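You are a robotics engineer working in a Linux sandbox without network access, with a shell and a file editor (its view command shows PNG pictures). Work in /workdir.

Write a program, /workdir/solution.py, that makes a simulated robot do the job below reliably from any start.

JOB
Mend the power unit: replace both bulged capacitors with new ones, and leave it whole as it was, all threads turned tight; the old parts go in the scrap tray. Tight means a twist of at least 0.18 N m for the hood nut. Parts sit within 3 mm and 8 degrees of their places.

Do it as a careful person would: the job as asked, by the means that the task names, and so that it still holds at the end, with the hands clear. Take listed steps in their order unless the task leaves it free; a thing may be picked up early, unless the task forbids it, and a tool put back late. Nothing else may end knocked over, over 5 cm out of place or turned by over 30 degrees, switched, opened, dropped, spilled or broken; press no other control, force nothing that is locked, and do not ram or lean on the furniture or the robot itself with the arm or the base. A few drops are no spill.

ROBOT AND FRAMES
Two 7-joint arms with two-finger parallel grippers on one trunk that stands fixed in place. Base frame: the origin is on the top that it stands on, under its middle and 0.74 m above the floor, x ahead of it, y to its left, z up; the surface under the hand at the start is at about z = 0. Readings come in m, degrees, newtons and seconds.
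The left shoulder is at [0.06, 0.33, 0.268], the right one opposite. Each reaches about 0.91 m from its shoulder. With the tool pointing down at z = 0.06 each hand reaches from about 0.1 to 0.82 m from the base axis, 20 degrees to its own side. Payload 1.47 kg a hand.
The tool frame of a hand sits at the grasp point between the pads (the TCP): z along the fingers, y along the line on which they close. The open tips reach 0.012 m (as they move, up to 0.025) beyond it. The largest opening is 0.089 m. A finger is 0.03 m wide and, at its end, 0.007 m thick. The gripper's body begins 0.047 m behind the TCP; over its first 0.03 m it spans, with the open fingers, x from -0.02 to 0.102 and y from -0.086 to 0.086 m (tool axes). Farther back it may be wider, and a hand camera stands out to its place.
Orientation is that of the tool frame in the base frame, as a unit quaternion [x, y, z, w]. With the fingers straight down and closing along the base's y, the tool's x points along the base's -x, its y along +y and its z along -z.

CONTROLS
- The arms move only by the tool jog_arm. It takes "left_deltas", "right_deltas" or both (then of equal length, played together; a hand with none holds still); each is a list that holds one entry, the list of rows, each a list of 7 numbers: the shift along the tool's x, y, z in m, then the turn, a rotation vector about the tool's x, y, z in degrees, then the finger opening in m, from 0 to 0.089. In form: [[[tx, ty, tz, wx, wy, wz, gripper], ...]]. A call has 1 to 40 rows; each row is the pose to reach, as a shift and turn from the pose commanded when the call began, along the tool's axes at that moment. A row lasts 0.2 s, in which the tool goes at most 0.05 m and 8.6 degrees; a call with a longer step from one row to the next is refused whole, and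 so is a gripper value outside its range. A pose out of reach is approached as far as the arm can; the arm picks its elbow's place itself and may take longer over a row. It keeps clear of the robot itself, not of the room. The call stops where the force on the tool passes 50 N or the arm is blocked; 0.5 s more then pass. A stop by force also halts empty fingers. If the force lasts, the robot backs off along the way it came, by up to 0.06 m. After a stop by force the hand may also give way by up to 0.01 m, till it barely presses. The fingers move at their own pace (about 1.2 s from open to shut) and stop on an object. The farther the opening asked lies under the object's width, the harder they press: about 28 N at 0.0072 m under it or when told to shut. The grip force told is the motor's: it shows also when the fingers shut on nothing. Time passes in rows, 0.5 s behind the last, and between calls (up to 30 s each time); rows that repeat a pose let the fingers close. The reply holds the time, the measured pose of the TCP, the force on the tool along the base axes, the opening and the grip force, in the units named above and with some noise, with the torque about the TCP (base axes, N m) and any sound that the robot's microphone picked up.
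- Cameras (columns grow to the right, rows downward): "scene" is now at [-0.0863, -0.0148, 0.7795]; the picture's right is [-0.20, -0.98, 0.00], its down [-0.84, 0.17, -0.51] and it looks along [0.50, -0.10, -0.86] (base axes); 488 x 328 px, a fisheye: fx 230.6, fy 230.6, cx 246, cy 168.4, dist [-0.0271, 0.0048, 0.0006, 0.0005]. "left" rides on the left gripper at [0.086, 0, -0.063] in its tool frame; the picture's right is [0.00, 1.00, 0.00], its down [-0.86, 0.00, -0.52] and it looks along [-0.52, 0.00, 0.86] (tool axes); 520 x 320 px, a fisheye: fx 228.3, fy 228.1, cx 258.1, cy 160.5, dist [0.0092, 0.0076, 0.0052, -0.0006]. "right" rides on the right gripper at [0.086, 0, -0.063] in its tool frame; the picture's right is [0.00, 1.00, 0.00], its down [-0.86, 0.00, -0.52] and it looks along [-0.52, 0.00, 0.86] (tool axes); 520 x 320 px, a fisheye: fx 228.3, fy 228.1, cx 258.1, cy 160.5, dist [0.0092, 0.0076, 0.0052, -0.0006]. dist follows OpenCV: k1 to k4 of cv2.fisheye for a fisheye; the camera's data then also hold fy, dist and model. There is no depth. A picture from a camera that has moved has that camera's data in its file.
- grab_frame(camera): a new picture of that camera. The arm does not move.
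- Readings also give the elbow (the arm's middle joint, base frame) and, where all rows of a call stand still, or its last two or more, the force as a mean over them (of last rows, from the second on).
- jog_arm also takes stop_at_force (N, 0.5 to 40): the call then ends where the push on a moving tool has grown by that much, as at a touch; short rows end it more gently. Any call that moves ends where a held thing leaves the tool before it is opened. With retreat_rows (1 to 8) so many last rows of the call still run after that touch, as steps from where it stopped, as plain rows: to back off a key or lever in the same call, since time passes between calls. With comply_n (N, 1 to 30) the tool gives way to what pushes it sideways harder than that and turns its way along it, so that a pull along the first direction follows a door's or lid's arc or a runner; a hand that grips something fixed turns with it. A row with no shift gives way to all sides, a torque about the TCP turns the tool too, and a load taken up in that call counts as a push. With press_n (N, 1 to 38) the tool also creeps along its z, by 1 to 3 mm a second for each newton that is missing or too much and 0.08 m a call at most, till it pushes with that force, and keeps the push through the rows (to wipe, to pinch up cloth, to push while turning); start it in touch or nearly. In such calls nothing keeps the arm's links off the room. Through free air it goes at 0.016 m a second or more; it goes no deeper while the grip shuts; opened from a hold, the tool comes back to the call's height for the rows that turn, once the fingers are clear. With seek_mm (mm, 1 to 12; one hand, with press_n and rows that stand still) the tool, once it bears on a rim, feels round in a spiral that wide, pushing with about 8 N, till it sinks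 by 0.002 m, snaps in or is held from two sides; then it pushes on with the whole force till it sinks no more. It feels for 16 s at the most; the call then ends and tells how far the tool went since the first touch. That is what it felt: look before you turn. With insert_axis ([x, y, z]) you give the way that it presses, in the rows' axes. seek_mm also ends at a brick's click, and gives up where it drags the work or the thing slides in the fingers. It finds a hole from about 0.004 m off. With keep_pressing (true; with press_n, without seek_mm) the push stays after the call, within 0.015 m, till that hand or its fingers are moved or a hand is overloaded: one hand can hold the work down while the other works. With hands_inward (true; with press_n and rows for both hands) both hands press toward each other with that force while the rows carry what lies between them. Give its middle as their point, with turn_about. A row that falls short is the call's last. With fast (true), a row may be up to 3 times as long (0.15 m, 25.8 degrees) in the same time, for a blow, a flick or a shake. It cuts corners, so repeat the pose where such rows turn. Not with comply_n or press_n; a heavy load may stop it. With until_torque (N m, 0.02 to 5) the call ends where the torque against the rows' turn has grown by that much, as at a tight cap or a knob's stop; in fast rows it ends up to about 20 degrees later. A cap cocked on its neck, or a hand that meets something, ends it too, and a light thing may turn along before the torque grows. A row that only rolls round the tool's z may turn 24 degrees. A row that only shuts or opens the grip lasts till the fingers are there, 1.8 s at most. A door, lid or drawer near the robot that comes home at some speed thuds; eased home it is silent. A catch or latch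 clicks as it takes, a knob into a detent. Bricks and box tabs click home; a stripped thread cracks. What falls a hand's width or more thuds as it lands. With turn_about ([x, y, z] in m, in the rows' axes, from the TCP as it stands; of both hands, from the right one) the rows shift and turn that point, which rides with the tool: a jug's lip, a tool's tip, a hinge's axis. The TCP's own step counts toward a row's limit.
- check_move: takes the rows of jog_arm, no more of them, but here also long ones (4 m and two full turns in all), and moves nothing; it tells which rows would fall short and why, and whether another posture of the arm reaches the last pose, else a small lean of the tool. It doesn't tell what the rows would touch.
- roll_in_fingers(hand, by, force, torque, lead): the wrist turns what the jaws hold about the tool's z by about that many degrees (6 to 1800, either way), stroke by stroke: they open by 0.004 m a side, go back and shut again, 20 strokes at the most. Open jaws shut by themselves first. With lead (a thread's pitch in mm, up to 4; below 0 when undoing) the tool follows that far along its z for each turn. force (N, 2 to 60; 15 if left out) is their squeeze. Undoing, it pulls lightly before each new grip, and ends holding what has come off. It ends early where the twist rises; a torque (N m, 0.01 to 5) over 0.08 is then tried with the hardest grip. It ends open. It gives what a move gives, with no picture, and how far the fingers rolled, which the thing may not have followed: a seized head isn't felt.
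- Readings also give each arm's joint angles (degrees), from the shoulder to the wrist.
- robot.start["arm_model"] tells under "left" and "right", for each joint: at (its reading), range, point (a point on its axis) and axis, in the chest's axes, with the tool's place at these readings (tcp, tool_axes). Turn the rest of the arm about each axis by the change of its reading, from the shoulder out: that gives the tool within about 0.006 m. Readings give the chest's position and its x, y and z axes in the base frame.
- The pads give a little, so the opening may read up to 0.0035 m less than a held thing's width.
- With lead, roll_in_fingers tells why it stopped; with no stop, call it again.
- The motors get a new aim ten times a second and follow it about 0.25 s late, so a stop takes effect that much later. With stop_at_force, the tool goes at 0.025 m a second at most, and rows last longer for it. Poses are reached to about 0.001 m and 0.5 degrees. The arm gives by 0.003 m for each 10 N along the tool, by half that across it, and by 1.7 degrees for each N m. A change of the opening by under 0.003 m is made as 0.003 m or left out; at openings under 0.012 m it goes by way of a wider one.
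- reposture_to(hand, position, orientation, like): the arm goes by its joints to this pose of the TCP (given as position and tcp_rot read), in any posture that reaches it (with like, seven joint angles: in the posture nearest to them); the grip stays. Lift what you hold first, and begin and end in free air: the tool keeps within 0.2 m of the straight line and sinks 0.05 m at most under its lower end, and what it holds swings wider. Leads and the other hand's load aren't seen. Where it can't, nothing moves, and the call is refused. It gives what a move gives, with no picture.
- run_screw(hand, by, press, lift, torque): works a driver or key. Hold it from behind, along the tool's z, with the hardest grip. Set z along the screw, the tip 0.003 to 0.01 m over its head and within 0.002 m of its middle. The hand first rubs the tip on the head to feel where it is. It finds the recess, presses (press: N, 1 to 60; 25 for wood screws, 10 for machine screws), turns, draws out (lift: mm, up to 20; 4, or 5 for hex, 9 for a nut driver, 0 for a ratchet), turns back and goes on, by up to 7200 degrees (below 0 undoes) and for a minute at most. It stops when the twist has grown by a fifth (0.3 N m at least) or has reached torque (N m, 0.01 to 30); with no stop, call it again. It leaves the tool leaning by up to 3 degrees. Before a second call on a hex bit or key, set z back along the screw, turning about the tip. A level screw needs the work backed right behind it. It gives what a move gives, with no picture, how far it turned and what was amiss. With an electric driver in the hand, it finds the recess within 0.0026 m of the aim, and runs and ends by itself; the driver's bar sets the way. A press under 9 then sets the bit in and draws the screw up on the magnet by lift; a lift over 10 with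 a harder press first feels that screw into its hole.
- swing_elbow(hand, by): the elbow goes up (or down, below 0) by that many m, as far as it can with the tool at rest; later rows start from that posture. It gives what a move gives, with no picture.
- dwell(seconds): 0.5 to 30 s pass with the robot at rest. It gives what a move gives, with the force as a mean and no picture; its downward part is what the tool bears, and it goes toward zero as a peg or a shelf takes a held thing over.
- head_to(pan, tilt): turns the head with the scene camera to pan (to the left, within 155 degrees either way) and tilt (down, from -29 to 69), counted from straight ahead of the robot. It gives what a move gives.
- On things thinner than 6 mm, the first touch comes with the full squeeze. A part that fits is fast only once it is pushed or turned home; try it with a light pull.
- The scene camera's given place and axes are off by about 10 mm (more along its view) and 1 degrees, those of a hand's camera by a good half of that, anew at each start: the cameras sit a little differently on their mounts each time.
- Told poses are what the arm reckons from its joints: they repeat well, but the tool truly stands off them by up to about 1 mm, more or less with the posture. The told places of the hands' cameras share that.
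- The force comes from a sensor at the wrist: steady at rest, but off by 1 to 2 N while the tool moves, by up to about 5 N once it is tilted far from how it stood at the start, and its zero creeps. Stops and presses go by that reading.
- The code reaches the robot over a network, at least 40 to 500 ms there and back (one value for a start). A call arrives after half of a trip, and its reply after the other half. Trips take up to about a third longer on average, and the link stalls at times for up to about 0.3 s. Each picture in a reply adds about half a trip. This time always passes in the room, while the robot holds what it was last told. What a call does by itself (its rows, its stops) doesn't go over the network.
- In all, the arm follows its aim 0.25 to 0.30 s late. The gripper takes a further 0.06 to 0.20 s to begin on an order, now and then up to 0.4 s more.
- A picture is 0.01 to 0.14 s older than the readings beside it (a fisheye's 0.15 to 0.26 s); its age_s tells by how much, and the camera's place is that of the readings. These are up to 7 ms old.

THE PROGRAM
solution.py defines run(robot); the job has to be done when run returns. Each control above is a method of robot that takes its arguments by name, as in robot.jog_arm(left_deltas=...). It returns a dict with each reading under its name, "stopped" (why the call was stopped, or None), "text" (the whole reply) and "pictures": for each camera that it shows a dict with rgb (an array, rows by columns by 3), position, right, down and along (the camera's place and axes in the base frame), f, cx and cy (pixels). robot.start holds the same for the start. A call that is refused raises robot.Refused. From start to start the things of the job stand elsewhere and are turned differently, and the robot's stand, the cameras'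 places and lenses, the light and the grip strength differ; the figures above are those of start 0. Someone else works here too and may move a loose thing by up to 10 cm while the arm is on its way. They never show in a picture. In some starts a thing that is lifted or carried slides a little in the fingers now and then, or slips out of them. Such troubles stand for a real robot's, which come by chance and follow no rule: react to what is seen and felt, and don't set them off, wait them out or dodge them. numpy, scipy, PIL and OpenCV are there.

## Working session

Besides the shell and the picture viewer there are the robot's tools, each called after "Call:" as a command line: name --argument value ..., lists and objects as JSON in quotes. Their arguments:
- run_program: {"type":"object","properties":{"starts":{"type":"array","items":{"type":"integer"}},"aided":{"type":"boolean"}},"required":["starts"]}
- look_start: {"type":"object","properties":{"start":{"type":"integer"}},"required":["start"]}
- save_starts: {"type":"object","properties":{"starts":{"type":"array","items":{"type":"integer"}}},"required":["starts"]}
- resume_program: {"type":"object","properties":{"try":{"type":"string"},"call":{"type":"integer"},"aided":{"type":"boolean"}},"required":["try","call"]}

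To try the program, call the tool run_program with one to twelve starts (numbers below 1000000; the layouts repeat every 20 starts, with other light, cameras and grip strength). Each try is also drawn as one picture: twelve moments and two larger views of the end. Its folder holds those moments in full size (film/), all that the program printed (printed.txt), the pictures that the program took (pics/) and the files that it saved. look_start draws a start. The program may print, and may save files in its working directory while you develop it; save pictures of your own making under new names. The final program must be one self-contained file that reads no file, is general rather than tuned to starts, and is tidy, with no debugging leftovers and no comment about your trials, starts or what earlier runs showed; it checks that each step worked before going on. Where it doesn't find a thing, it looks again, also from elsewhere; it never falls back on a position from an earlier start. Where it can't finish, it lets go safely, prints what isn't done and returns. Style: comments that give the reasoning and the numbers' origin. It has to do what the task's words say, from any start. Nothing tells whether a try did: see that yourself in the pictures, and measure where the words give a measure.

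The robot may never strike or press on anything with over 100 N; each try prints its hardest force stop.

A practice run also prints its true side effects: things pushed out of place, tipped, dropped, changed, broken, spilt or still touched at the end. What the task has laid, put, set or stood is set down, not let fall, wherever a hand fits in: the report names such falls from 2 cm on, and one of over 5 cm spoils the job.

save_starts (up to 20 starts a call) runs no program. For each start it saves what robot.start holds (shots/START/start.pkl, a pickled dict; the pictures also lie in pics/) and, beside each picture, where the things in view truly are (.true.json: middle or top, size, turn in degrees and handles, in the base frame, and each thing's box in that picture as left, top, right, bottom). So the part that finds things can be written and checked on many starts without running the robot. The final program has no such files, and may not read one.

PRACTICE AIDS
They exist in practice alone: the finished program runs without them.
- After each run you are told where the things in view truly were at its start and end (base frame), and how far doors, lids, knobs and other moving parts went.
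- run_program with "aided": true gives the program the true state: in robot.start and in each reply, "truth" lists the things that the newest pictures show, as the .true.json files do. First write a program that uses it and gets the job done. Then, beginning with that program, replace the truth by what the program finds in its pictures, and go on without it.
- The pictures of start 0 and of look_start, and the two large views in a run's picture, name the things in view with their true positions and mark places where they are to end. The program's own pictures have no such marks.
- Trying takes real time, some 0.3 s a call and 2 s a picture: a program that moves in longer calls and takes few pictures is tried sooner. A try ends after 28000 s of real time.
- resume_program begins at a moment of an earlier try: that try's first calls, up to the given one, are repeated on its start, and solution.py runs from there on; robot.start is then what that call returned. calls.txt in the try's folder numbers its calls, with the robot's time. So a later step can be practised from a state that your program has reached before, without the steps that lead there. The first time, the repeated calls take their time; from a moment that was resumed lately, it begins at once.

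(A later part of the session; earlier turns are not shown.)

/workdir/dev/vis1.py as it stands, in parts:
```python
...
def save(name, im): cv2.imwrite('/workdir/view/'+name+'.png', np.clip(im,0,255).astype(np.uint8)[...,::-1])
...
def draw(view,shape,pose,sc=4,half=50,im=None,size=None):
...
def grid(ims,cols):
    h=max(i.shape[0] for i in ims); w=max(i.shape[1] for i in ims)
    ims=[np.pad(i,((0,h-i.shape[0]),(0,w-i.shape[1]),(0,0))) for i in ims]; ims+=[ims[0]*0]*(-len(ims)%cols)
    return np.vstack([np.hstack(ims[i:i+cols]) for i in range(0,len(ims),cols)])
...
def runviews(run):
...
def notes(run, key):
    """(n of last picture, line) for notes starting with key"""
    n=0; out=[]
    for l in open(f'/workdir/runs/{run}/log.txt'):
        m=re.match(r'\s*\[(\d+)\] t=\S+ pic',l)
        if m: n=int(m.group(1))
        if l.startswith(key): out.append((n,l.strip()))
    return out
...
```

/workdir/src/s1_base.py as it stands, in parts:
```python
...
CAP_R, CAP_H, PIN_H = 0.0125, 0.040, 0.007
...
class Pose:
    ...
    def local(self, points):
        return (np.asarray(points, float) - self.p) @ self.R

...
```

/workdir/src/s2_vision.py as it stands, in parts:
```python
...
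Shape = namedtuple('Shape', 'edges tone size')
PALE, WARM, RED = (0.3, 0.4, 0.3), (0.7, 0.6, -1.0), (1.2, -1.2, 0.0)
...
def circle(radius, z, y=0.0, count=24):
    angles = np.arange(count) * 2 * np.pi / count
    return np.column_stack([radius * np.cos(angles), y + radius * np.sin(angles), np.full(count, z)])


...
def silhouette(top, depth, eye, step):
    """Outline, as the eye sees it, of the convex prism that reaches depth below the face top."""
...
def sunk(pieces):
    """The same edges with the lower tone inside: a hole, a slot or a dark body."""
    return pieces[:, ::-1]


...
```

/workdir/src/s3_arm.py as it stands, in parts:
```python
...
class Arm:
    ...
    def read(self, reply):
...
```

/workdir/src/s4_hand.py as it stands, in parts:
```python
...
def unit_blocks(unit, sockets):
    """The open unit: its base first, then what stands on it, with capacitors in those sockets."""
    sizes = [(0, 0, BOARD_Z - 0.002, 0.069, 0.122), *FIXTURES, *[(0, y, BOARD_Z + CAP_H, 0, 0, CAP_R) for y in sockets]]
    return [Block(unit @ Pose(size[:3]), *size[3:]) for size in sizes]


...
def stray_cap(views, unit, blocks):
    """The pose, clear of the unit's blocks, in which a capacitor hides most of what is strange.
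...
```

```bash
cd /workdir; for s in 106 107 108 109 110 111; do echo "=========== $s"; grep -E "^(== [DS]|\* (stray|fish|drag|pregrasp|room|cap )|get:|END)" runs/023_start$s/log.txt | cut -c1-100 | head -62; done
```

```text
=========== 106
== DROP 0 304.5 [ -0.39 -21.66 149.1 ]
* stray 608.34 [ 16.56 -21.06  39.5 ] [ 0.99 -0.11  0.07]
* fish 0.003 [-0.27 -2.49 20.  ] -6.24 0.034
== DROP 1 336.3 [-22.81  -4.29 135.2 ]
* stray -0 [ -64.  -114.    38.5] [-0.87  0.5   0.  ]
* cap 0.71 [409.57 167.    20.5 ] [-0.  1.  0.] 0.12
* cap 0.72 [409.66 149.3   20.5 ] [-0.01 -1.   -0.  ] -0.37
* cap 0.45 [399.29  85.2   24.69] [ 0.97 -0.06  0.23] -132.97
* cap 0.62 [332.17 332.21  20.5 ] [1.   0.01 0.  ] -89.59
* cap 0.61 [391.31 331.69  20.5 ] [1. 0. 0.] -89.87
* cap 0.22 [242.44 337.58  26.24] [-0.95 -0.06  0.32] 179.65
* cap 0.40 [284.51 243.09  20.5 ] [ 0.01 -1.   -0.  ] 0.35
* cap 0.55 [149.46 174.13  20.5 ] [0.01 1.   0.  ] 179.34
* cap 0.46 [278.44  12.29  14.77] [ 0.01 -0.98 -0.21] -39.20
* cap 0.76 [210.24  36.29  20.5 ] [ 0.69 -0.73 -0.  ] -136.50
* room False 0.003 0 0.037
* pregrasp 0.36 [ 0.36 -0.5   0.  ]
== DROP 2 495.4 [ -5.22 -75.36 135.5 ]
* stray 1074.63 [ 18.34 -34.74  43.47] [ 0.41 -0.83  0.39]
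* stray 1081.64 [ 18.25 -34.85  44.04] [ 0.41 -0.8   0.43]
* fish -0.000577 [-10.69  14.65  15.  ] -46.81 0.037
* drag [-12.61   8.13   0.  ] [ 0.  0. 36.]
* stray 1112.69 [ 18.18 -35.8   39.98] [ 0.42 -0.91  0.03]
* fish 0.002684 [-13.65  19.75  15.  ] -57.00 0.034
== DROP 3 569.8 [-21.98 -28.69 135.1 ]
* stray 617.51 [-27.26 -82.77  39.52] [0.12 0.99 0.11]
* stray 651.96 [-27.16 -82.68  39.06] [0.12 0.99 0.07]
* fish 0.0002885 [ -6.26 -23.4   20.  ] 67.20 0.037
* drag [-23.64  55.15   0.  ] [-0.95 -7.94 36.  ]
* stray 740.80 [-40.26 -49.77  42.13] [-0.42  0.86  0.29]
* fish 0.003 [ 0.  0. 15.] 116.04 0.037
== DROP 4 646.8 [ 34.03 -39.12 134.8 ]
* stray 779.78 [-24.45  -6.21  39.9 ] [-0.98 -0.2   0.09]
* stray 836.76 [-23.3   -6.09  39.45] [-0.97 -0.22  0.12]
* fish -0.0001727 [-0.54  2.44 20.  ] -167.49 0.034
* drag [  3.25 -14.64   0.  ] [-7.81 -1.73 36.  ]
* stray 978.32 [-18.09 -11.22  38.31] [ 0.96  0.28 -0.09]
* fish 0.003 [-21.55 -10.58  20.  ] 24.49 0.034
== DROP 5 722.5 [-21.72   7.71 134.7 ]
* stray 592.31 [ 21.21 -43.83  36.62] [-0.23  0.97  0.  ]
* fish -0.004379 [-6.49 23.5  20.  ] 95.26 0.034
* drag [-3.44 14.6   0.  ] [-3.67 15.57 36.  ]
* stray 777.08 [ 20.63 -32.47  36.87] [-0.26  0.96 -0.01]
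* fish -0.000637 [-9.67 22.21 20.  ] 121.36 0.037
* drag [-10.67  10.54   0.  ] [-4.24 15.43 36.  ]
* stray 848.77 [ 15.94 -27.75  37.53] [-0.23  0.97 -0.04]
* fish 0.003 [-8.9  22.53 15.  ] 119.38 0.037
== SCRAP 807.8
END ok 829.6
=========== 107
== DROP 0 414.5 [  0.21  65.61 129.4 ]
* stray 621.59 [13.94 66.16 47.25] [0.7  0.   0.72]
* fish 0.003 [ 6.19 -0.17 25.  ] -15.97 0.037
== DROP 1 447.8 [  3.31  64.32 134.5 ]
* stray 813.20 [ 6.25 62.25 38.1 ] [ 0.06  1.   -0.07]
* fish 0.003 [-2.57 23.87 20.  ] 94.49 0.034
== DROP 2 489.9 [  4.09  87.62 134.7 ]
* stray 681.89 [10.14 83.79 39.55] [-0.86 -0.49 -0.15]
* fish 0.003 [-21.55 -11.4   15.  ] -142.00 0.034
== DROP 3 525.8 [ 34.73  50.95 134.9 ]
* stray 812.82 [-18.25  48.36  37.27] [ 1.   -0.06  0.  ]
* stray 856.89 [-15.94  48.48  37.74] [ 0.99 -0.09 -0.06]
* fish 0.003 [-17.93   1.57  15.  ] -4.99 0.037
== DROP 4 584.1 [-11.31  89.5  134.5 ]
* stray 715.23 [-15.83  46.37  37.79] [-1.   -0.05  0.04]
* fish 0.003 [-17.98  -0.94  15.  ] -177.00 0.037
== DROP 5 619.9 [-18.42   7.99 134.6 ]
* stray 794.86 [-13.04  -0.33  39.54] [-0.62  0.77  0.12]
* fish 0.003 [ 15.07 -18.68  15.  ] 128.91 0.037
== DROP 6 655.0 [ -8.83  15.9  135.1 ]
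* stray -0 [ -64.  -114.    38.5] [0.71 0.   0.71]
* cap 0.64 [517.98 137.34  20.5 ] [ 1.   -0.02  0.  ] 88.84
* cap 0.49 [337.53 187.25  20.5 ] [0. 1. 0.] 179.89
* cap 0.40 [441.58 259.49  20.5 ] [ 0. -1.  0.] -179.93
* cap 0.50 [474.38 259.3   36.5 ] [ 0.01 -1.    0.  ] -179.67
* cap 0.50 [343.33 259.69  20.5 ] [ 0. -1. -0.] 0.21
* cap 0.50 [460.54 202.35  20.5 ] [-0.  1.  0.] 0.01686
* cap 0.52 [466.73 262.16  20.5 ] [-0.  1. -0.] 0.10
* cap 0.52 [339.77 261.4   20.5 ] [0. 1. 0.] -0.07922
* cap 0.27 [186.02  90.61  20.5 ] [-1.    0.01 -0.  ] -90.53
* cap 0.45 [449.66 -15.34  23.78] [ 0.98 -0.06  0.19] -125.28
* cap 0.45 [308.56 214.25  20.5 ] [-1. -0. -0.] 90.17
* cap 0.54 [333.02 262.09  28.32] [0.05 0.98 0.2 ] -7.69
* cap 0.48 [336.02 321.76  20.5 ] [-0.  1.  0.] 0.08259
* cap 0.42 [ 345.87 -132.26   25.66] [0.04 0.98 0.2 ] -176.99
* cap 0.36 [366.43 371.8   38.72] [ 0.08 -0.01  1.  ] -160.45
* cap 0.17 [473.82 365.6   26.11] [ 0.97 -0.02 -0.24] 85.16
* cap 0.39 [360.2  373.82  44.81] [0.01 0.   1.  ] -35.78
* cap 0.27 [313.66 375.22  20.5 ] [-1.   -0.02 -0.  ] 90.89
* cap 0.40 [314.69 366.51  36.5 ] [-1. -0. -0.] -89.85
* cap 0.36 [ 349.31 -158.72   20.5 ] [-0. -1. -0.] 179.97
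* cap 0.79 [ 270.29 -139.81   20.5 ] [-0.34 -0.94  0.  ] -20.09
* cap 0.85 [ 269.86 -139.73   20.5 ] [-0.37 -0.93  0.  ] -21.62
* cap 0.89 [ 270.03 -139.5    20.5 ] [-0.34 -0.94 -0.  ] -20.15
* cap 0.46 [ 349.93 -154.76   24.68] [0.06 0.98 0.19] -33.91
* cap 0.87 [ 312.08 -219.44   20.5 ] [-0.03 -1.    0.  ] -1.88
get: the hand fell short of its goal
* stray -0 [ -64.  -114.    38.5] [0.71 0.   0.71]
* cap 0.65 [508.72 137.33  20.5 ] [-1.    0.05  0.  ] -92.94
* room False 0.003 0 0.037
* pregrasp 0.64 [ 0.97 -0.11  0.  ]
get: the fingers met something on the way down
* stray -0 [ -64.  -114.    38.5] [0.71 0.   0.71]
* cap 0.42 [508.56 137.4   20.5 ] [-1.    0.06  0.  ] 86.45
* cap 0.41 [509.77 248.09  20.5 ] [-0. -1. -0.] 179.94
* cap 0.32 [518.17 124.07  20.5 ] [1.   0.01 0.  ] -89.44
* cap 0.36 [548.4  288.29  20.5 ] [0.12 0.99 0.  ] -6.69
* cap 0.53 [462.1  260.55  20.5 ] [-0.  1.  0.] 0.16
* cap 0.29 [546.33 261.54  20.5 ] [0.13 0.99 0.  ] -7.56
* cap 0.56 [460.87 187.09  20.5 ] [-0.01 -1.   -0.  ] -0.30
* cap 0.50 [337.11 187.18  20.5 ] [-0.  1.  0.] -179.94
* cap 0.52 [466.6  262.47  20.5 ] [-0.01  1.    0.  ] 0.32
=========== 108
== DROP 0 301.8 [  0.02 -22.   141.7 ]
* stray 915.08 [14.81  1.63 38.62] [ 0.97  0.23 -0.05]
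* fish -0.003638 [23.04  6.94 20.  ] 21.07 0.029
* drag [43.83 10.18  0.  ] [16.26  0.7  36.  ]
* stray 890.09 [38.7   4.   41.31] [0.97 0.06 0.23]
* fish 0.0008138 [23.69  5.03 20.  ] 19.63 0.037
get: the fingers met something on the way down
* stray 897.68 [39.02  4.11 41.52] [0.98 0.06 0.17]
* fish 0.0007098 [23.69  5.05 20.  ] 19.76 0.037
get: the fingers met something on the way down
* stray 898.44 [38.47  4.12 41.75] [0.97 0.07 0.23]
* fish 0.0007547 [23.62  5.31 20.  ] 20.32 0.037
get: the fingers met something on the way down
END Trouble the fingers met something on the way down 402.8
=========== 109
== DROP 0 348.7 [ -0.44  65.82 122.7 ]
* stray 525.91 [16.12 62.06 47.6 ] [ 0.7  -0.09  0.71]
* fish 0.002735 [ 0.94  3.36 25.  ] -15.66 0.034
== DROP 1 377.4 [ 25.16  66.42 135.1 ]
* stray 637.72 [-12.19  61.22  36.78] [-0.09 -1.   -0.01]
* fish 0.003 [ 0.  0. 20.] -94.97 0.037
== DROP 2 409.7 [ 10.56  80.02 134.8 ]
* stray 610.54 [13.27 81.18 40.13] [-0.69 -0.7  -0.19]
* fish 0.003 [-17.81 -16.65  15.  ] -126.83 0.034
== DROP 3 444.4 [  5.56  57.92 134.7 ]
* stray 770.07 [-4.22 55.92 38.6 ] [0.93 0.37 0.09]
* fish -0.002632 [-23.54  -5.71  20.  ] 5.81 0.037
* drag [-29.69   4.27   0.  ] [-7.43 -2.97 36.  ]
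* stray 713.51 [-34.48  56.52  40.57] [-0.96 -0.26  0.09]
* fish 0.003 [ 0.  0. 20.] -164.90 0.037
== DROP 4 502.3 [ 34.06  77.02 135.7 ]
* stray 469.86 [49.31 99.   48.68] [-0.94 -0.32 -0.14]
* fish 0.003 [11.35  3.89 15.  ] -161.07 0.037
get: the fingers closed on 0.000 m instead of 0.025 m
* stray 511.07 [ 37.57 102.77  52.87] [-0.24 -0.97 -0.04]
* fish 0.003 [ 2.83 11.66 15.  ] -103.63 0.037
get: the fingers closed on 0.000 m instead of 0.025 m
* stray 564.86 [36.34 90.74 51.48] [0.06 0.07 1.  ]
* fish 0.003 [ 5.27 10.78 25.  ] 65.23 0.037
== DROP 5 591.1 [-13.14  68.12 135.  ]
* stray 802.40 [-7.58 55.63 45.14] [ 0.02 -0.02 -1.  ]
* fish 0.003 [-0.01 -0.01 15.  ] -55.26 0.037
== DROP 6 628.6 [ 32.26  63.62 134.7 ]
* stray 961.99 [-4.32 66.29 44.79] [0.86 0.13 0.5 ]
* fish 0.003 [-18.17  -0.28  15.  ] 8.79 0.034
== DROP 7 664.3 [ 13.16  80.42 134.6 ]
* stray 929.02 [17.67 79.22 44.71] [-0.57 -0.66  0.49]
* fish 0.0007077 [-11.74 -13.64  25.  ] -130.72 0.029
get: the fingers closed on 0.000 m instead of 0.025 m
* stray 927.34 [17.76 84.85 39.46] [ 0.65  0.75 -0.09]
* fish 0.002638 [14.57 19.16 15.  ] 57.05 0.029
== DROP 8 726.3 [ 13.86  70.92 135.2 ]
* stray 941.15 [-22.79  60.27  38.96] [-0.96  0.24 -0.11]
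* stray 966.95 [-22.49  60.18  39.34] [-0.96  0.23 -0.14]
* fish 0.003 [-11.66   2.84  15.  ] 166.29 0.037
== DROP 9 780.6 [-20.64  52.53 135.5 ]
* stray 987.22 [-26.64  57.12  38.25] [-0.78  0.62 -0.05]
* fish 0.003 [ 9. -8. 15.] 133.74 0.037
== SCRAP 818.2
END ok 836.5
=========== 110
== DROP 0 278.3 [  0.13 -21.52 146.  ]
* stray 569.95 [ 14.5  -19.05  44.79] [-0.87 -0.09 -0.49]
* fish 0.003 [ 0.  0. 15.] -174.25 0.029
== DROP 1 306.1 [  5.63  21.67 135.1 ]
* stray -0 [ -64.  -114.    38.5] [0.71 0.   0.71]
* cap 0.60 [461.33 102.65  20.5 ] [-0. -1. -0.] -0.17
* cap 0.61 [511.02 114.09  20.5 ] [-1.   -0.01 -0.  ] -89.56
* room False 0.003 0 0.037
* pregrasp 0.57 [-1.22 -0.74 -0.  ]
get: the fingers met something on the way down
* stray -0 [ -64.  -114.    38.5] [0.71 0.   0.71]
* cap 0.67 [511.19 114.22  20.5 ] [-1.   -0.01 -0.  ] -89.32
* room False 0.003 0 0.037
* pregrasp 0.58 [-1.05 -0.52 -0.  ]
get: the fingers met something on the way down
* stray -0 [ -64.  -114.    38.5] [0.71 0.   0.71]
* cap 0.57 [511.41 113.91  20.5 ] [-1.   -0.01 -0.  ] -89.61
* room False 0.003 0 0.037
* pregrasp 0.59 [-1.55 -0.62 -0.  ]
get: the fingers met something on the way down
END Trouble the fingers met something on the way down 459.0
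=========== 111
== DROP 0 304.1 [-0.28 65.46 99.4 ]
* stray 340.24 [12.07 63.12 40.45] [ 0.96 -0.21 -0.21]
* fish 0.0009569 [ 0.  0. 20.] -20.13 0.037
get: the fingers met something on the way down
* stray 778.23 [ 9.76 61.33 37.12] [ 0.99 -0.1  -0.03]
* fish 0.0008308 [ 5.97 -0.62 15.  ] -5.95 0.029
== DROP 1 350.5 [-14.78  70.04 135.  ]
* stray 837.30 [-17.6   64.89  37.23] [ 0.57  0.82 -0.03]
* fish 0.003 [ 3.41  4.94 15.  ] 55.36 0.037
== DROP 2 382.2 [ 20.69  89.49 134.8 ]
* stray 688.70 [12.04 86.25 41.01] [0.56 0.81 0.19]
* fish 0.003 [-16.72 -17.23  15.  ] 47.58 0.034
== DROP 3 416.6 [ 33.06  38.71 135.1 ]
* stray 765.69 [26.13 22.5  49.8 ] [-0.08  0.6   0.8 ]
* fish -0.0012 [ 4.39 17.67 25.  ] 67.51 0.037
* drag [ 27.72 -11.47   0.  ] [  5.07 -15.47  36.  ]
* stray 765.87 [25.67 23.44 49.69] [-0.13  0.64  0.75]
* fish -0.001311 [ 2.86 18.02 25.  ] 71.63 0.037
* drag [28.47 -9.45  0.  ] [  6.16 -15.07  36.  ]
* stray 763.12 [25.51 24.47 50.1 ] [-0.17  0.66  0.73]
* fish -0.0008977 [ 1.99 18.15 25.  ] 74.10 0.037
* drag [28.85 -8.22  0.  ] [  6.81 -14.79  36.  ]
* stray 748.79 [24.89 29.14 48.93] [-0.25  0.73  0.64]
* fish -0.003621 [-3.22 17.86 25.  ] 92.82 0.037
* drag [29.43 -5.82  0.  ] [  8.   -14.18  36.  ]
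* stray 671.03 [23.02 32.56 39.2 ] [ 0.31 -0.94  0.13]
* fish -0.002684 [  6.82 -23.41  20.  ] -63.61 0.034
* drag [-18.93  56.94   0.  ] [ 0.32  8.54 36.  ]
get: the fallen capacitor cannot be gripped
* stray 1014.37 [ 3.95 51.57 49.29] [ 0.87  0.43 -0.23]
* fish -0.001889 [ 5.26  2.93 20.  ] 34.31 0.037
* drag [-44.91   2.89   0.  ] [14.34  7.09 36.  ]
* stray 1019.70 [ 3.16 53.55 44.24] [ 0.78  0.49 -0.39]
* fish -0.002402 [ 3.74  5.31 20.  ] 32.22 0.034
* drag [-39.81  20.98   0.  ] [ 6.77  4.27 36.  ]
* stray 1114.68 [ 0.83 52.58 49.77] [ 0.77  0.46 -0.44]
* fish -0.001535 [ 4.69  3.75 20.  ] 39.11 0.037
* drag [-44.99  -0.87   0.  ] [13.7   8.27 36.  ]
* stray 1135.51 [ 1.25 52.41 50.14] [ 0.78  0.43 -0.44]
* stray 1133.46 [ 1.39 52.27 51.82] [ 0.74  0.45 -0.5 ]
* fish -0.001218 [ 4.61  3.85 20.  ] 39.26 0.037
* drag [-44.99  -0.99   0.  ] [13.68  8.3  36.  ]
* stray 1131.99 [ 0.84 52.51 49.83] [ 0.76  0.47 -0.44]
* fish -0.001355 [ 4.65  3.79 20.  ] 39.63 0.037
* drag [-44.98  -1.28   0.  ] [13.62  8.39 36.  ]
get: the fallen capacitor cannot be gripped
* stray 1106.69 [ 0.76 53.35 49.74] [ 0.7  0.5 -0.5]
* fish 0.0006948 [ 4.3   4.18 20.  ] 43.57 0.037
get: the fingers met something on the way down
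END Trouble the fingers met something on the way down 696.7
```

```bash
cd /workdir; cat dev/vis1.py dev/f6.py; cat dev/lg.sh
```

```text
import pickle, glob, json, time, sys
exec(open('/workdir/src/s1_base.py').read()); exec(open('/workdir/src/s2_vision.py').read())
def save(name, im): cv2.imwrite('/workdir/view/'+name+'.png', np.clip(im,0,255).astype(np.uint8)[...,::-1])
def shots(d): return [pickle.load(open(f,'rb')) for f in sorted(glob.glob(f'/workdir/runs/{d}/shot_*.pkl'))]
_a=np.arctan2(0.5175,0.8557)
M0=Pose([0.086,0,-0.063],np.array([[0,-np.cos(_a),-np.sin(_a)],[1,0,0],[0,-np.sin(_a),np.cos(_a)]]))
def campose(p):
    u,_,vt=np.linalg.svd(np.column_stack([p['right'],p['down'],p['along']])); return Pose(p['position'],u@vt)
def mkview(s,mount=M0):
    t=campose(s['pic'])@M0.inverse()
    if 'p' in s: t.p=np.array(s['p'])
    return View(s['pic'],t,mount,0.089)
def load(f):
    j=json.load(open(f.replace('.png','.json'))); j['rgb']=cv2.imread(f)[...,::-1].copy(); return dict(pic=j)
def draw(view,shape,pose,sc=4,half=50,im=None,size=None):
    c=view.pixels(pose.p); 
    if size: sc=size/(2*half)
    Mx=np.array([[-sc,0,sc*(half+c[0])],[0,-sc,sc*(half+c[1])]])
    n=int(2*half*sc)
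    im=cv2.warpAffine(255*(view.rgb/255)**0.7,Mx,(n,n),flags=cv2.INTER_CUBIC)
    im=np.clip(im,0,255).astype(np.uint8)
    for a,b in view.pixels(pose(shape.edges(pose.local(view.eye.p))))@Mx[:,:2].T+Mx[:,2]:
        m=(a+b)/2; cv2.circle(im,tuple(int(v*16) for v in m),16,(0,255,0),-1,cv2.LINE_AA,4)
    return im
def grid(ims,cols):
    h=max(i.shape[0] for i in ims); w=max(i.shape[1] for i in ims)
    ims=[np.pad(i,((0,h-i.shape[0]),(0,w-i.shape[1]),(0,0))) for i in ims]; ims+=[ims[0]*0]*(-len(ims)%cols)
    return np.vstack([np.hstack(ims[i:i+cols]) for i in range(0,len(ims),cols)])
def tr(s,name): return [t for t in s['truth'] if t['name']==name and 'centre' in t]
for _f in ('s3_arm','s4_hand','s5_job'): exec(open(f'/workdir/src/{_f}.py').read())
np.set_printoptions(suppress=True, linewidth=200, precision=2)
def runviews(run):
    vs=pickle.load(open(f'/workdir/runs/{run}/views.pkl','rb'))
    fs=sorted(glob.glob(f'/workdir/runs/{run}/pics/*_left.png'),key=lambda f:int(f.split('/')[-1].split('_')[0]))
    fs=[f for f in fs if not f.endswith('/000_left.png')]
    pics=[load(f)['pic'] for f in fs]
    out={}; k=0
    for v in vs:
        t=Pose(*v['tool']); e=t(M0.p)
        while k<len(pics) and np.linalg.norm(np.array(pics[k]['position'])-e)>0.004: k+=1
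        if k>=len(pics): break
        w=View(pics[k],t,Pose(*v['mount']),v['w']); w.truth=v['truth']; w.unit=v['unit'] and Pose(*v['unit']); w.file=fs[k]; w.w=v['w']; out[v['n']]=w; k+=1
    return out
def fakejob(v,hood_on=True):
    j=Job.__new__(Job); j.unit=v.unit; j.site=v.unit; j.loose={} if hood_on else {"hood":Pose()}; j.mount=v.tool.inverse()@v.eye; j.tray=j.holder=None; j.filled=set(SOCKETS); j.note=lambda *a:print('   *',*a); return j
import re
def notes(run, key):
    """(n of last picture, line) for notes starting with key"""
    n=0; out=[]
    for l in open(f'/workdir/runs/{run}/log.txt'):
        m=re.match(r'\s*\[(\d+)\] t=\S+ pic',l)
        if m: n=int(m.group(1))
        if l.startswith(key): out.append((n,l.strip()))
    return out
def step_views(run,k):
    on=False; out=[]
    for l in open(f'/workdir/runs/{run}/log.txt'):
        if l.startswith('== '): on=int(l.split()[1])==k
        m=re.match(r'\s*\[(\d+)\] t=\S+ pic',l)
        if m and on: out.append(int(m.group(1)))
    return out
def full(view,shape,pose,sc=2):
    im=cv2.resize(255*(view.rgb/255)**0.7,None,fx=sc,fy=sc,interpolation=cv2.INTER_CUBIC); im=np.clip(im,0,255).astype(np.uint8)
    if shape:
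        pc=pose(shape.edges(pose.local(view.eye.p))).mean(1)
        for m,s in zip((view.pixels(pc)+0.5)*sc-0.5,view.shows(pc)): cv2.circle(im,tuple(int(v*16) for v in m),16,(0,255,0) if s else (255,0,255),-1,cv2.LINE_AA,4)
    return im
FLIP=np.diag([-1.0,1.0,-1.0])
exec(open('/workdir/dev/vis1.py').read())
BODY=Shape(lambda eye: sunk(silhouette(circle(0.0123, CAP_H / 2), CAP_H, eye, 0.004)), WARM, 0.04)
ims=[]
for run,ns,filled in (('022_start118',[120,122,124,126],[-0.066,0.022,0.066]),('022_start100',[114,116,118],[-0.066,0.022,0.066]),('022_start118',[93,95,97],SOCKETS)):
    V=runviews(run); s7=step_views(run,7); 
    vs=[V[n] for n in ns]; u=vs[0].unit
    t=time.time(); B=unit_blocks(u,filled); cap,score=stray_cap(vs,u,B); maps=[BoardMap(v,u,B[1:]) for v in vs]
    print(run,ns,score,cap.p*1000,cap.R[:,2],time.time()-t)
    t=time.time(); g=any_grasps(cap,heading(cap.R[:,2])); r=roomiest(g,B); print('   ',len(g),r[0],(r[1].p-cap.p)*1000,r[2],time.time()-t)
    row=[draw(v,BODY,cap,half=45,size=300) for v in vs]+[np.zeros((300,300,3),np.uint8)]*(4-len(vs))
    row2=[cv2.resize(np.dstack([(m.strange.T[::-1,::-1]+0.4)*180]*3).astype(np.uint8),(300,160)) for m in maps]+[np.zeros((160,300,3),np.uint8)]*(4-len(vs))
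    ims.append(np.vstack([np.hstack(row),np.hstack(row2)]))
save('a',np.vstack(ims))
#!/bin/bash
# compact log view: lg.sh run [from [to]]
sed -e 's/left joints allow a turn about the tool.s z of: \[[^]]*\]//; s/right joints allow.*//' -e 's/  */ /g' -e 's/, / /g' -e "s/{'stop_at_force': \([0-9.]*\)}/sf\1/" -e 's/STOP stopped in row \([0-9]*\) (left hand): the force on the tool changed by as much as was asked.\{0,8\}/TOUCH r\1/' -e 's/ lean=-\?0\.[0-2]//' /workdir/runs/$1/log.txt | grep -v '^ *\[[0-9]*\] t=[0-9.]* pic' | grep -v '^ *File\|~~\|^  *[a-z]\|^$\|^During' | awk -v a="${2:-0}" -v b="${3:-99999}" '{ if (match($0,/^ *\[[0-9]+\]/)) { n=substr($0,RSTART,RLENGTH); gsub(/[^0-9]/,"",n); n+=0 } if (n>=a+0 && n<=b+0) print }' | { if [ -z "$Q" ]; then sed 's/ q=\[[^]]*\]//'; else cat; fi; } | cut -c1-${W:-260}
```

```bash
cd /workdir; for s in 110 108 100; do echo "=== $s"; n=$(grep -c . runs/023_start$s/log.txt); W=170 dev/lg.sh 023_start$s | grep -B7 "^get:" | tail -12; done; echo == 102; W=190 dev/lg.sh 023_start102 | grep -B12 "fell short" | tail -16; echo == 107; W=190 dev/lg.sh 023_start107 | grep -B8 "fell short" | tail -10
```

```text
=== 110
 [187] t=405.4 l2 p=[511.5 114.3 65.1] yaw=-179.4 lean=0.3 F=[-0.3 0.7 1.0] Tz=0.0 w=0.0372 
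 [188] t=406.6 l6 sf7 p=[512.1 114.3 62.9] yaw=-179.3 lean=1.0 F=[-0.1 0.7 -0.2] Tz=0.01 w=0.0372 TOUCH r3
get: the fingers met something on the way down
--
 [212] check every row is in reach
 [213] t=453.1 l24 p=[511.2 114. 134.6] yaw=-179.4 F=[0.6 0.3 -0.1] Tz=0.0 w=0.0364 
 [214] t=454.3 l3 p=[511.3 114.1 84.5] yaw=-179.4 F=[0.6 0.3 -0.2] Tz=0.0 w=0.0364 
* pregrasp 0.59 [-1.55 -0.62 -0. ]
 [216] t=455.5 l2 p=[511. 113.5 64.4] yaw=-179.4 F=[-0.1 0.4 0.0] Tz=0.0 w=0.0364 
 [217] t=456.5 l2 p=[512. 113.6 64.8] yaw=-179.5 lean=0.3 F=[-0.8 0.2 0.1] Tz=-0.03 w=0.0364 
 [218] t=457.7 l6 sf7 p=[511.4 114.1 60.8] yaw=-179.4 lean=1.0 F=[0.5 0.5 -0.8] Tz=-0.01 w=0.0364 TOUCH r3
get: the fingers met something on the way down
=== 108
 [157] t=376.4 l2 p=[412.2 159.5 92.4] yaw=-160.1 F=[0.3 0.5 -0.3] Tz=0.0 w=0.0376 
 [158] t=378.7 l7 sf7 p=[413.1 158.9 68.3] yaw=-160.1 F=[0.1 0.0 0.9] Tz=0.0 w=0.0376 TOUCH r7
get: the fingers met something on the way down
--
 [166] t=391.9 l6 p=[379.9 154.5 135.2] yaw=-73.2 F=[0.0 0.0 -0.1] Tz=-0.01 w=0.0888 
* stray 898.44 [38.47 4.12 41.75] [0.97 0.07 0.23]
* fish 0.0007547 [23.62 5.31 20. ] 20.32 0.037
 [168] t=395.6 l12 p=[411.6 160.2 134.9] yaw=-159.8 F=[-0.2 0.2 -0.1] Tz=0.0 w=0.0367 
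 [169] t=398.1 l9 sf8 p=[411.5 159.5 93.8] yaw=-159.7 F=[0.2 0.6 0.1] Tz=-0.01 w=0.0367 
 [170] t=399.2 l2 p=[411.6 159.4 93.9] yaw=-159.7 F=[0.2 0.6 0.1] Tz=0.0 w=0.0367 
 [171] t=401.5 l7 sf7 p=[411.4 159.3 68.8] yaw=-159.7 F=[-0.1 0.2 0.8] Tz=0.02 w=0.0367 TOUCH r7
get: the fingers met something on the way down
=== 100
 [371] t=740.6 l2 p=[404.4 44. 94.8] yaw=73.8 F=[0.3 0.5 5.1] Tz=0.03 w=0.0338 
 [372] t=741.9 l8 sf7 p=[406.8 42.2 93.6] yaw=73.7 lean=0.4 F=[-0.5 0.1 1.6] Tz=-0.01 w=0.0338 TOUCH r3
get: the fingers met something on the way down
--
* stray 760.38 [ 14.46 -34.46 42.15] [-0.4 -0.89 0.21]
* fish 0.003 [-10.71 -21.9 15. ] -105.98 0.034
 [384] t=759.4 l26 p=[403.7 44.1 135.5] yaw=73.9 F=[-0.2 -0.2 0.0] Tz=0.0 w=0.0346 
 [385] t=761.7 l9 sf8 p=[404.7 43.5 94.5] yaw=74.0 F=[0.6 -0.3 2.2] Tz=0.01 w=0.0346 
 [386] t=762.7 l2 p=[404.3 43.6 94.5] yaw=74.0 F=[0.3 -0.4 2.6] Tz=0.01 w=0.0346 
 [387] t=763.7 l2 p=[404. 44.4 94.5] yaw=74.0 F=[0.9 -0.7 3.5] Tz=0.01 w=0.035 
 [388] t=765.5 l8 sf7 p=[403.5 44.2 75.7] yaw=74.0 F=[-0.3 0.1 0.6] Tz=0.0 w=0.0346 TOUCH r6
get: the fingers met something on the way down
== 102
* cap 0.47 [342.71 338.6 20.5 ] [ 0. -1. 0.] 0.003854
 [538] t=1118.5 l14 p=[281.4 394.9 124.5] yaw=-180.6 F=[0.5 0.1 -0.8] Tz=0.02 w=0.0888 
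 [540] t=1122.3 l14 p=[323.1 445.4 124.5] yaw=89.6 lean=0.3 F=[0.6 0.1 -0.7] Tz=0.01 w=0.0888 
* cap 0.36 [339.31 386.7 39.29] [-0.08 0.01 1. ] -70.84
 [542] t=1128.3 l20 p=[ 235.2 -308.5 159.9] yaw=89.6 F=[0.6 0.3 -0.8] Tz=0.01 w=0.0888 
* guesses ((0.61 26 [ 315. -297. 23.]) (0.58 24 [ 277. -292. 22.]) (0.49 11 [ 141. -339. 20.]))
 [544] t=1133.5 l13 p=[ 226.4 -291.3 124.8] yaw=-180.2 F=[0.4 0.4 -0.7] Tz=0.02 w=0.0888 
 [546] t=1137.4 l14 p=[ 276.4 -243. 124.7] yaw=89.6 F=[0.5 0.3 -0.9] Tz=0.02 w=0.0888 
* free 0.39 [ 276.02 -300.06 13.93] [-0.99 0.13 -0.01]
* pins (0.12 0.03823)
* cap 0.39 [ 275.58 -299.88 12.5 ] [-0.99 0.13 -0. ] -97.38
 [548] t=1140.6 l14 p=[ 201.8 -281.6 135.1] yaw=-234.0 lean=-0.3 F=[0.4 0.2 -0.8] Tz=0.03 w=0.0888 left hand out of reach approached as far as the arm can: row 6 (row 6: the arm would meet t
get: the hand fell short of its goal
== 107
* guesses ()
 [465] t=1019.5 l6 p=[228.7 589.8 159.6] yaw=-255.5 F=[0.2 -0.4 0.8] Tz=0.0 w=0.0886 
* guesses ()
 [467] t=1026.7 l22 p=[ 363.5 -278. 159.4] yaw=-269.8 F=[-0.2 -0.7 0.3] Tz=-0.01 w=0.0886 
* guesses ((0.74 37 [ 318. -224. 21.]))
 [469] t=1030.3 l5 p=[ 238. -307.8 159. ] yaw=89.8 F=[0.3 -0.4 0.9] Tz=-0.02 w=0.0886 
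* guesses ((0.47 9 [ 138. -364. 21.]))
 [471] t=1033.7 l13 p=[ 206.6 -317.1 154.4] yaw=-251.4 F=[0.0 -0.8 0.7] Tz=-0.01 w=0.0886 left hand out of reach approached as far as the arm can: row 3 (row 3: the arm would meet the other 
get: the hand fell short of its goal
```

```bash
cd /workdir; cat > dev/g1.py <<'E'
exec(open('/workdir/dev/vis1.py').read())
BODY=Shape(lambda eye: sunk(silhouette(circle(0.0123, CAP_H / 2), CAP_H, eye, 0.004)), WARM, 0.04)
ims=[]
for s,k,filled in ((100,-1,[-0.066,0.022,0.066]),(108,-1,[-0.066,0.022,0.066]),(103,-1,[-0.066,0.022]),(102,9,[-0.066,0.022,0.066])):
    run=f'023_start{s}'
    V=runviews(run); n,l=notes(run,'* stray')[k]
    ns=[m for m in sorted(V) if m<=n][-4:]
    vs=[V[m] for m in ns]; u=vs[0].unit
    B=unit_blocks(u,filled); cap,score=stray_cap(vs,u,B)
    tru=[(t['name'],np.round(u.local(np.array(t['centre']))*1000)) for t in vs[-1].truth if 'bulged' in t['name'] and 'centre' in t]
    print(run,ns,round(score),u.local(cap.p)*1000,cap.R[:,2],tru)
    ims+=[draw(v,BODY,cap,half=45,size=300) for v in vs]
save('a',grid(ims,4))
E
python3 dev/g1.py
```

```text
023_start100 [376, 379, 381, 383] 760 [ 14.46 -34.46  42.15] [-0.4  -0.89  0.21] [('bulged capacitor', array([-3., 67., 43.])), ('bulged capacitor', array([ 13., -31.,  38.]))]
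023_start108 [161, 163, 165, 167] 898 [38.47  4.12 41.75] [0.97 0.07 0.23] [('bulged capacitor', array([-1., 66., 43.])), ('bulged capacitor', array([31.,  4., 38.]))]
023_start103 [223, 225, 227, 229] 924 [39.87 12.   46.35] [0.36 0.71 0.61] [('bulged capacitor', array([36.,  9., 38.])), ('bulged capacitor', array([  31., -209.,   24.]))]
023_start102 [239, 241, 243, 245] 535 [21.54 34.72 37.84] [-0.42  0.91 -0.06] [('bulged capacitor', array([-0., 67., 43.])), ('bulged capacitor', array([22., 33., 38.]))]
```

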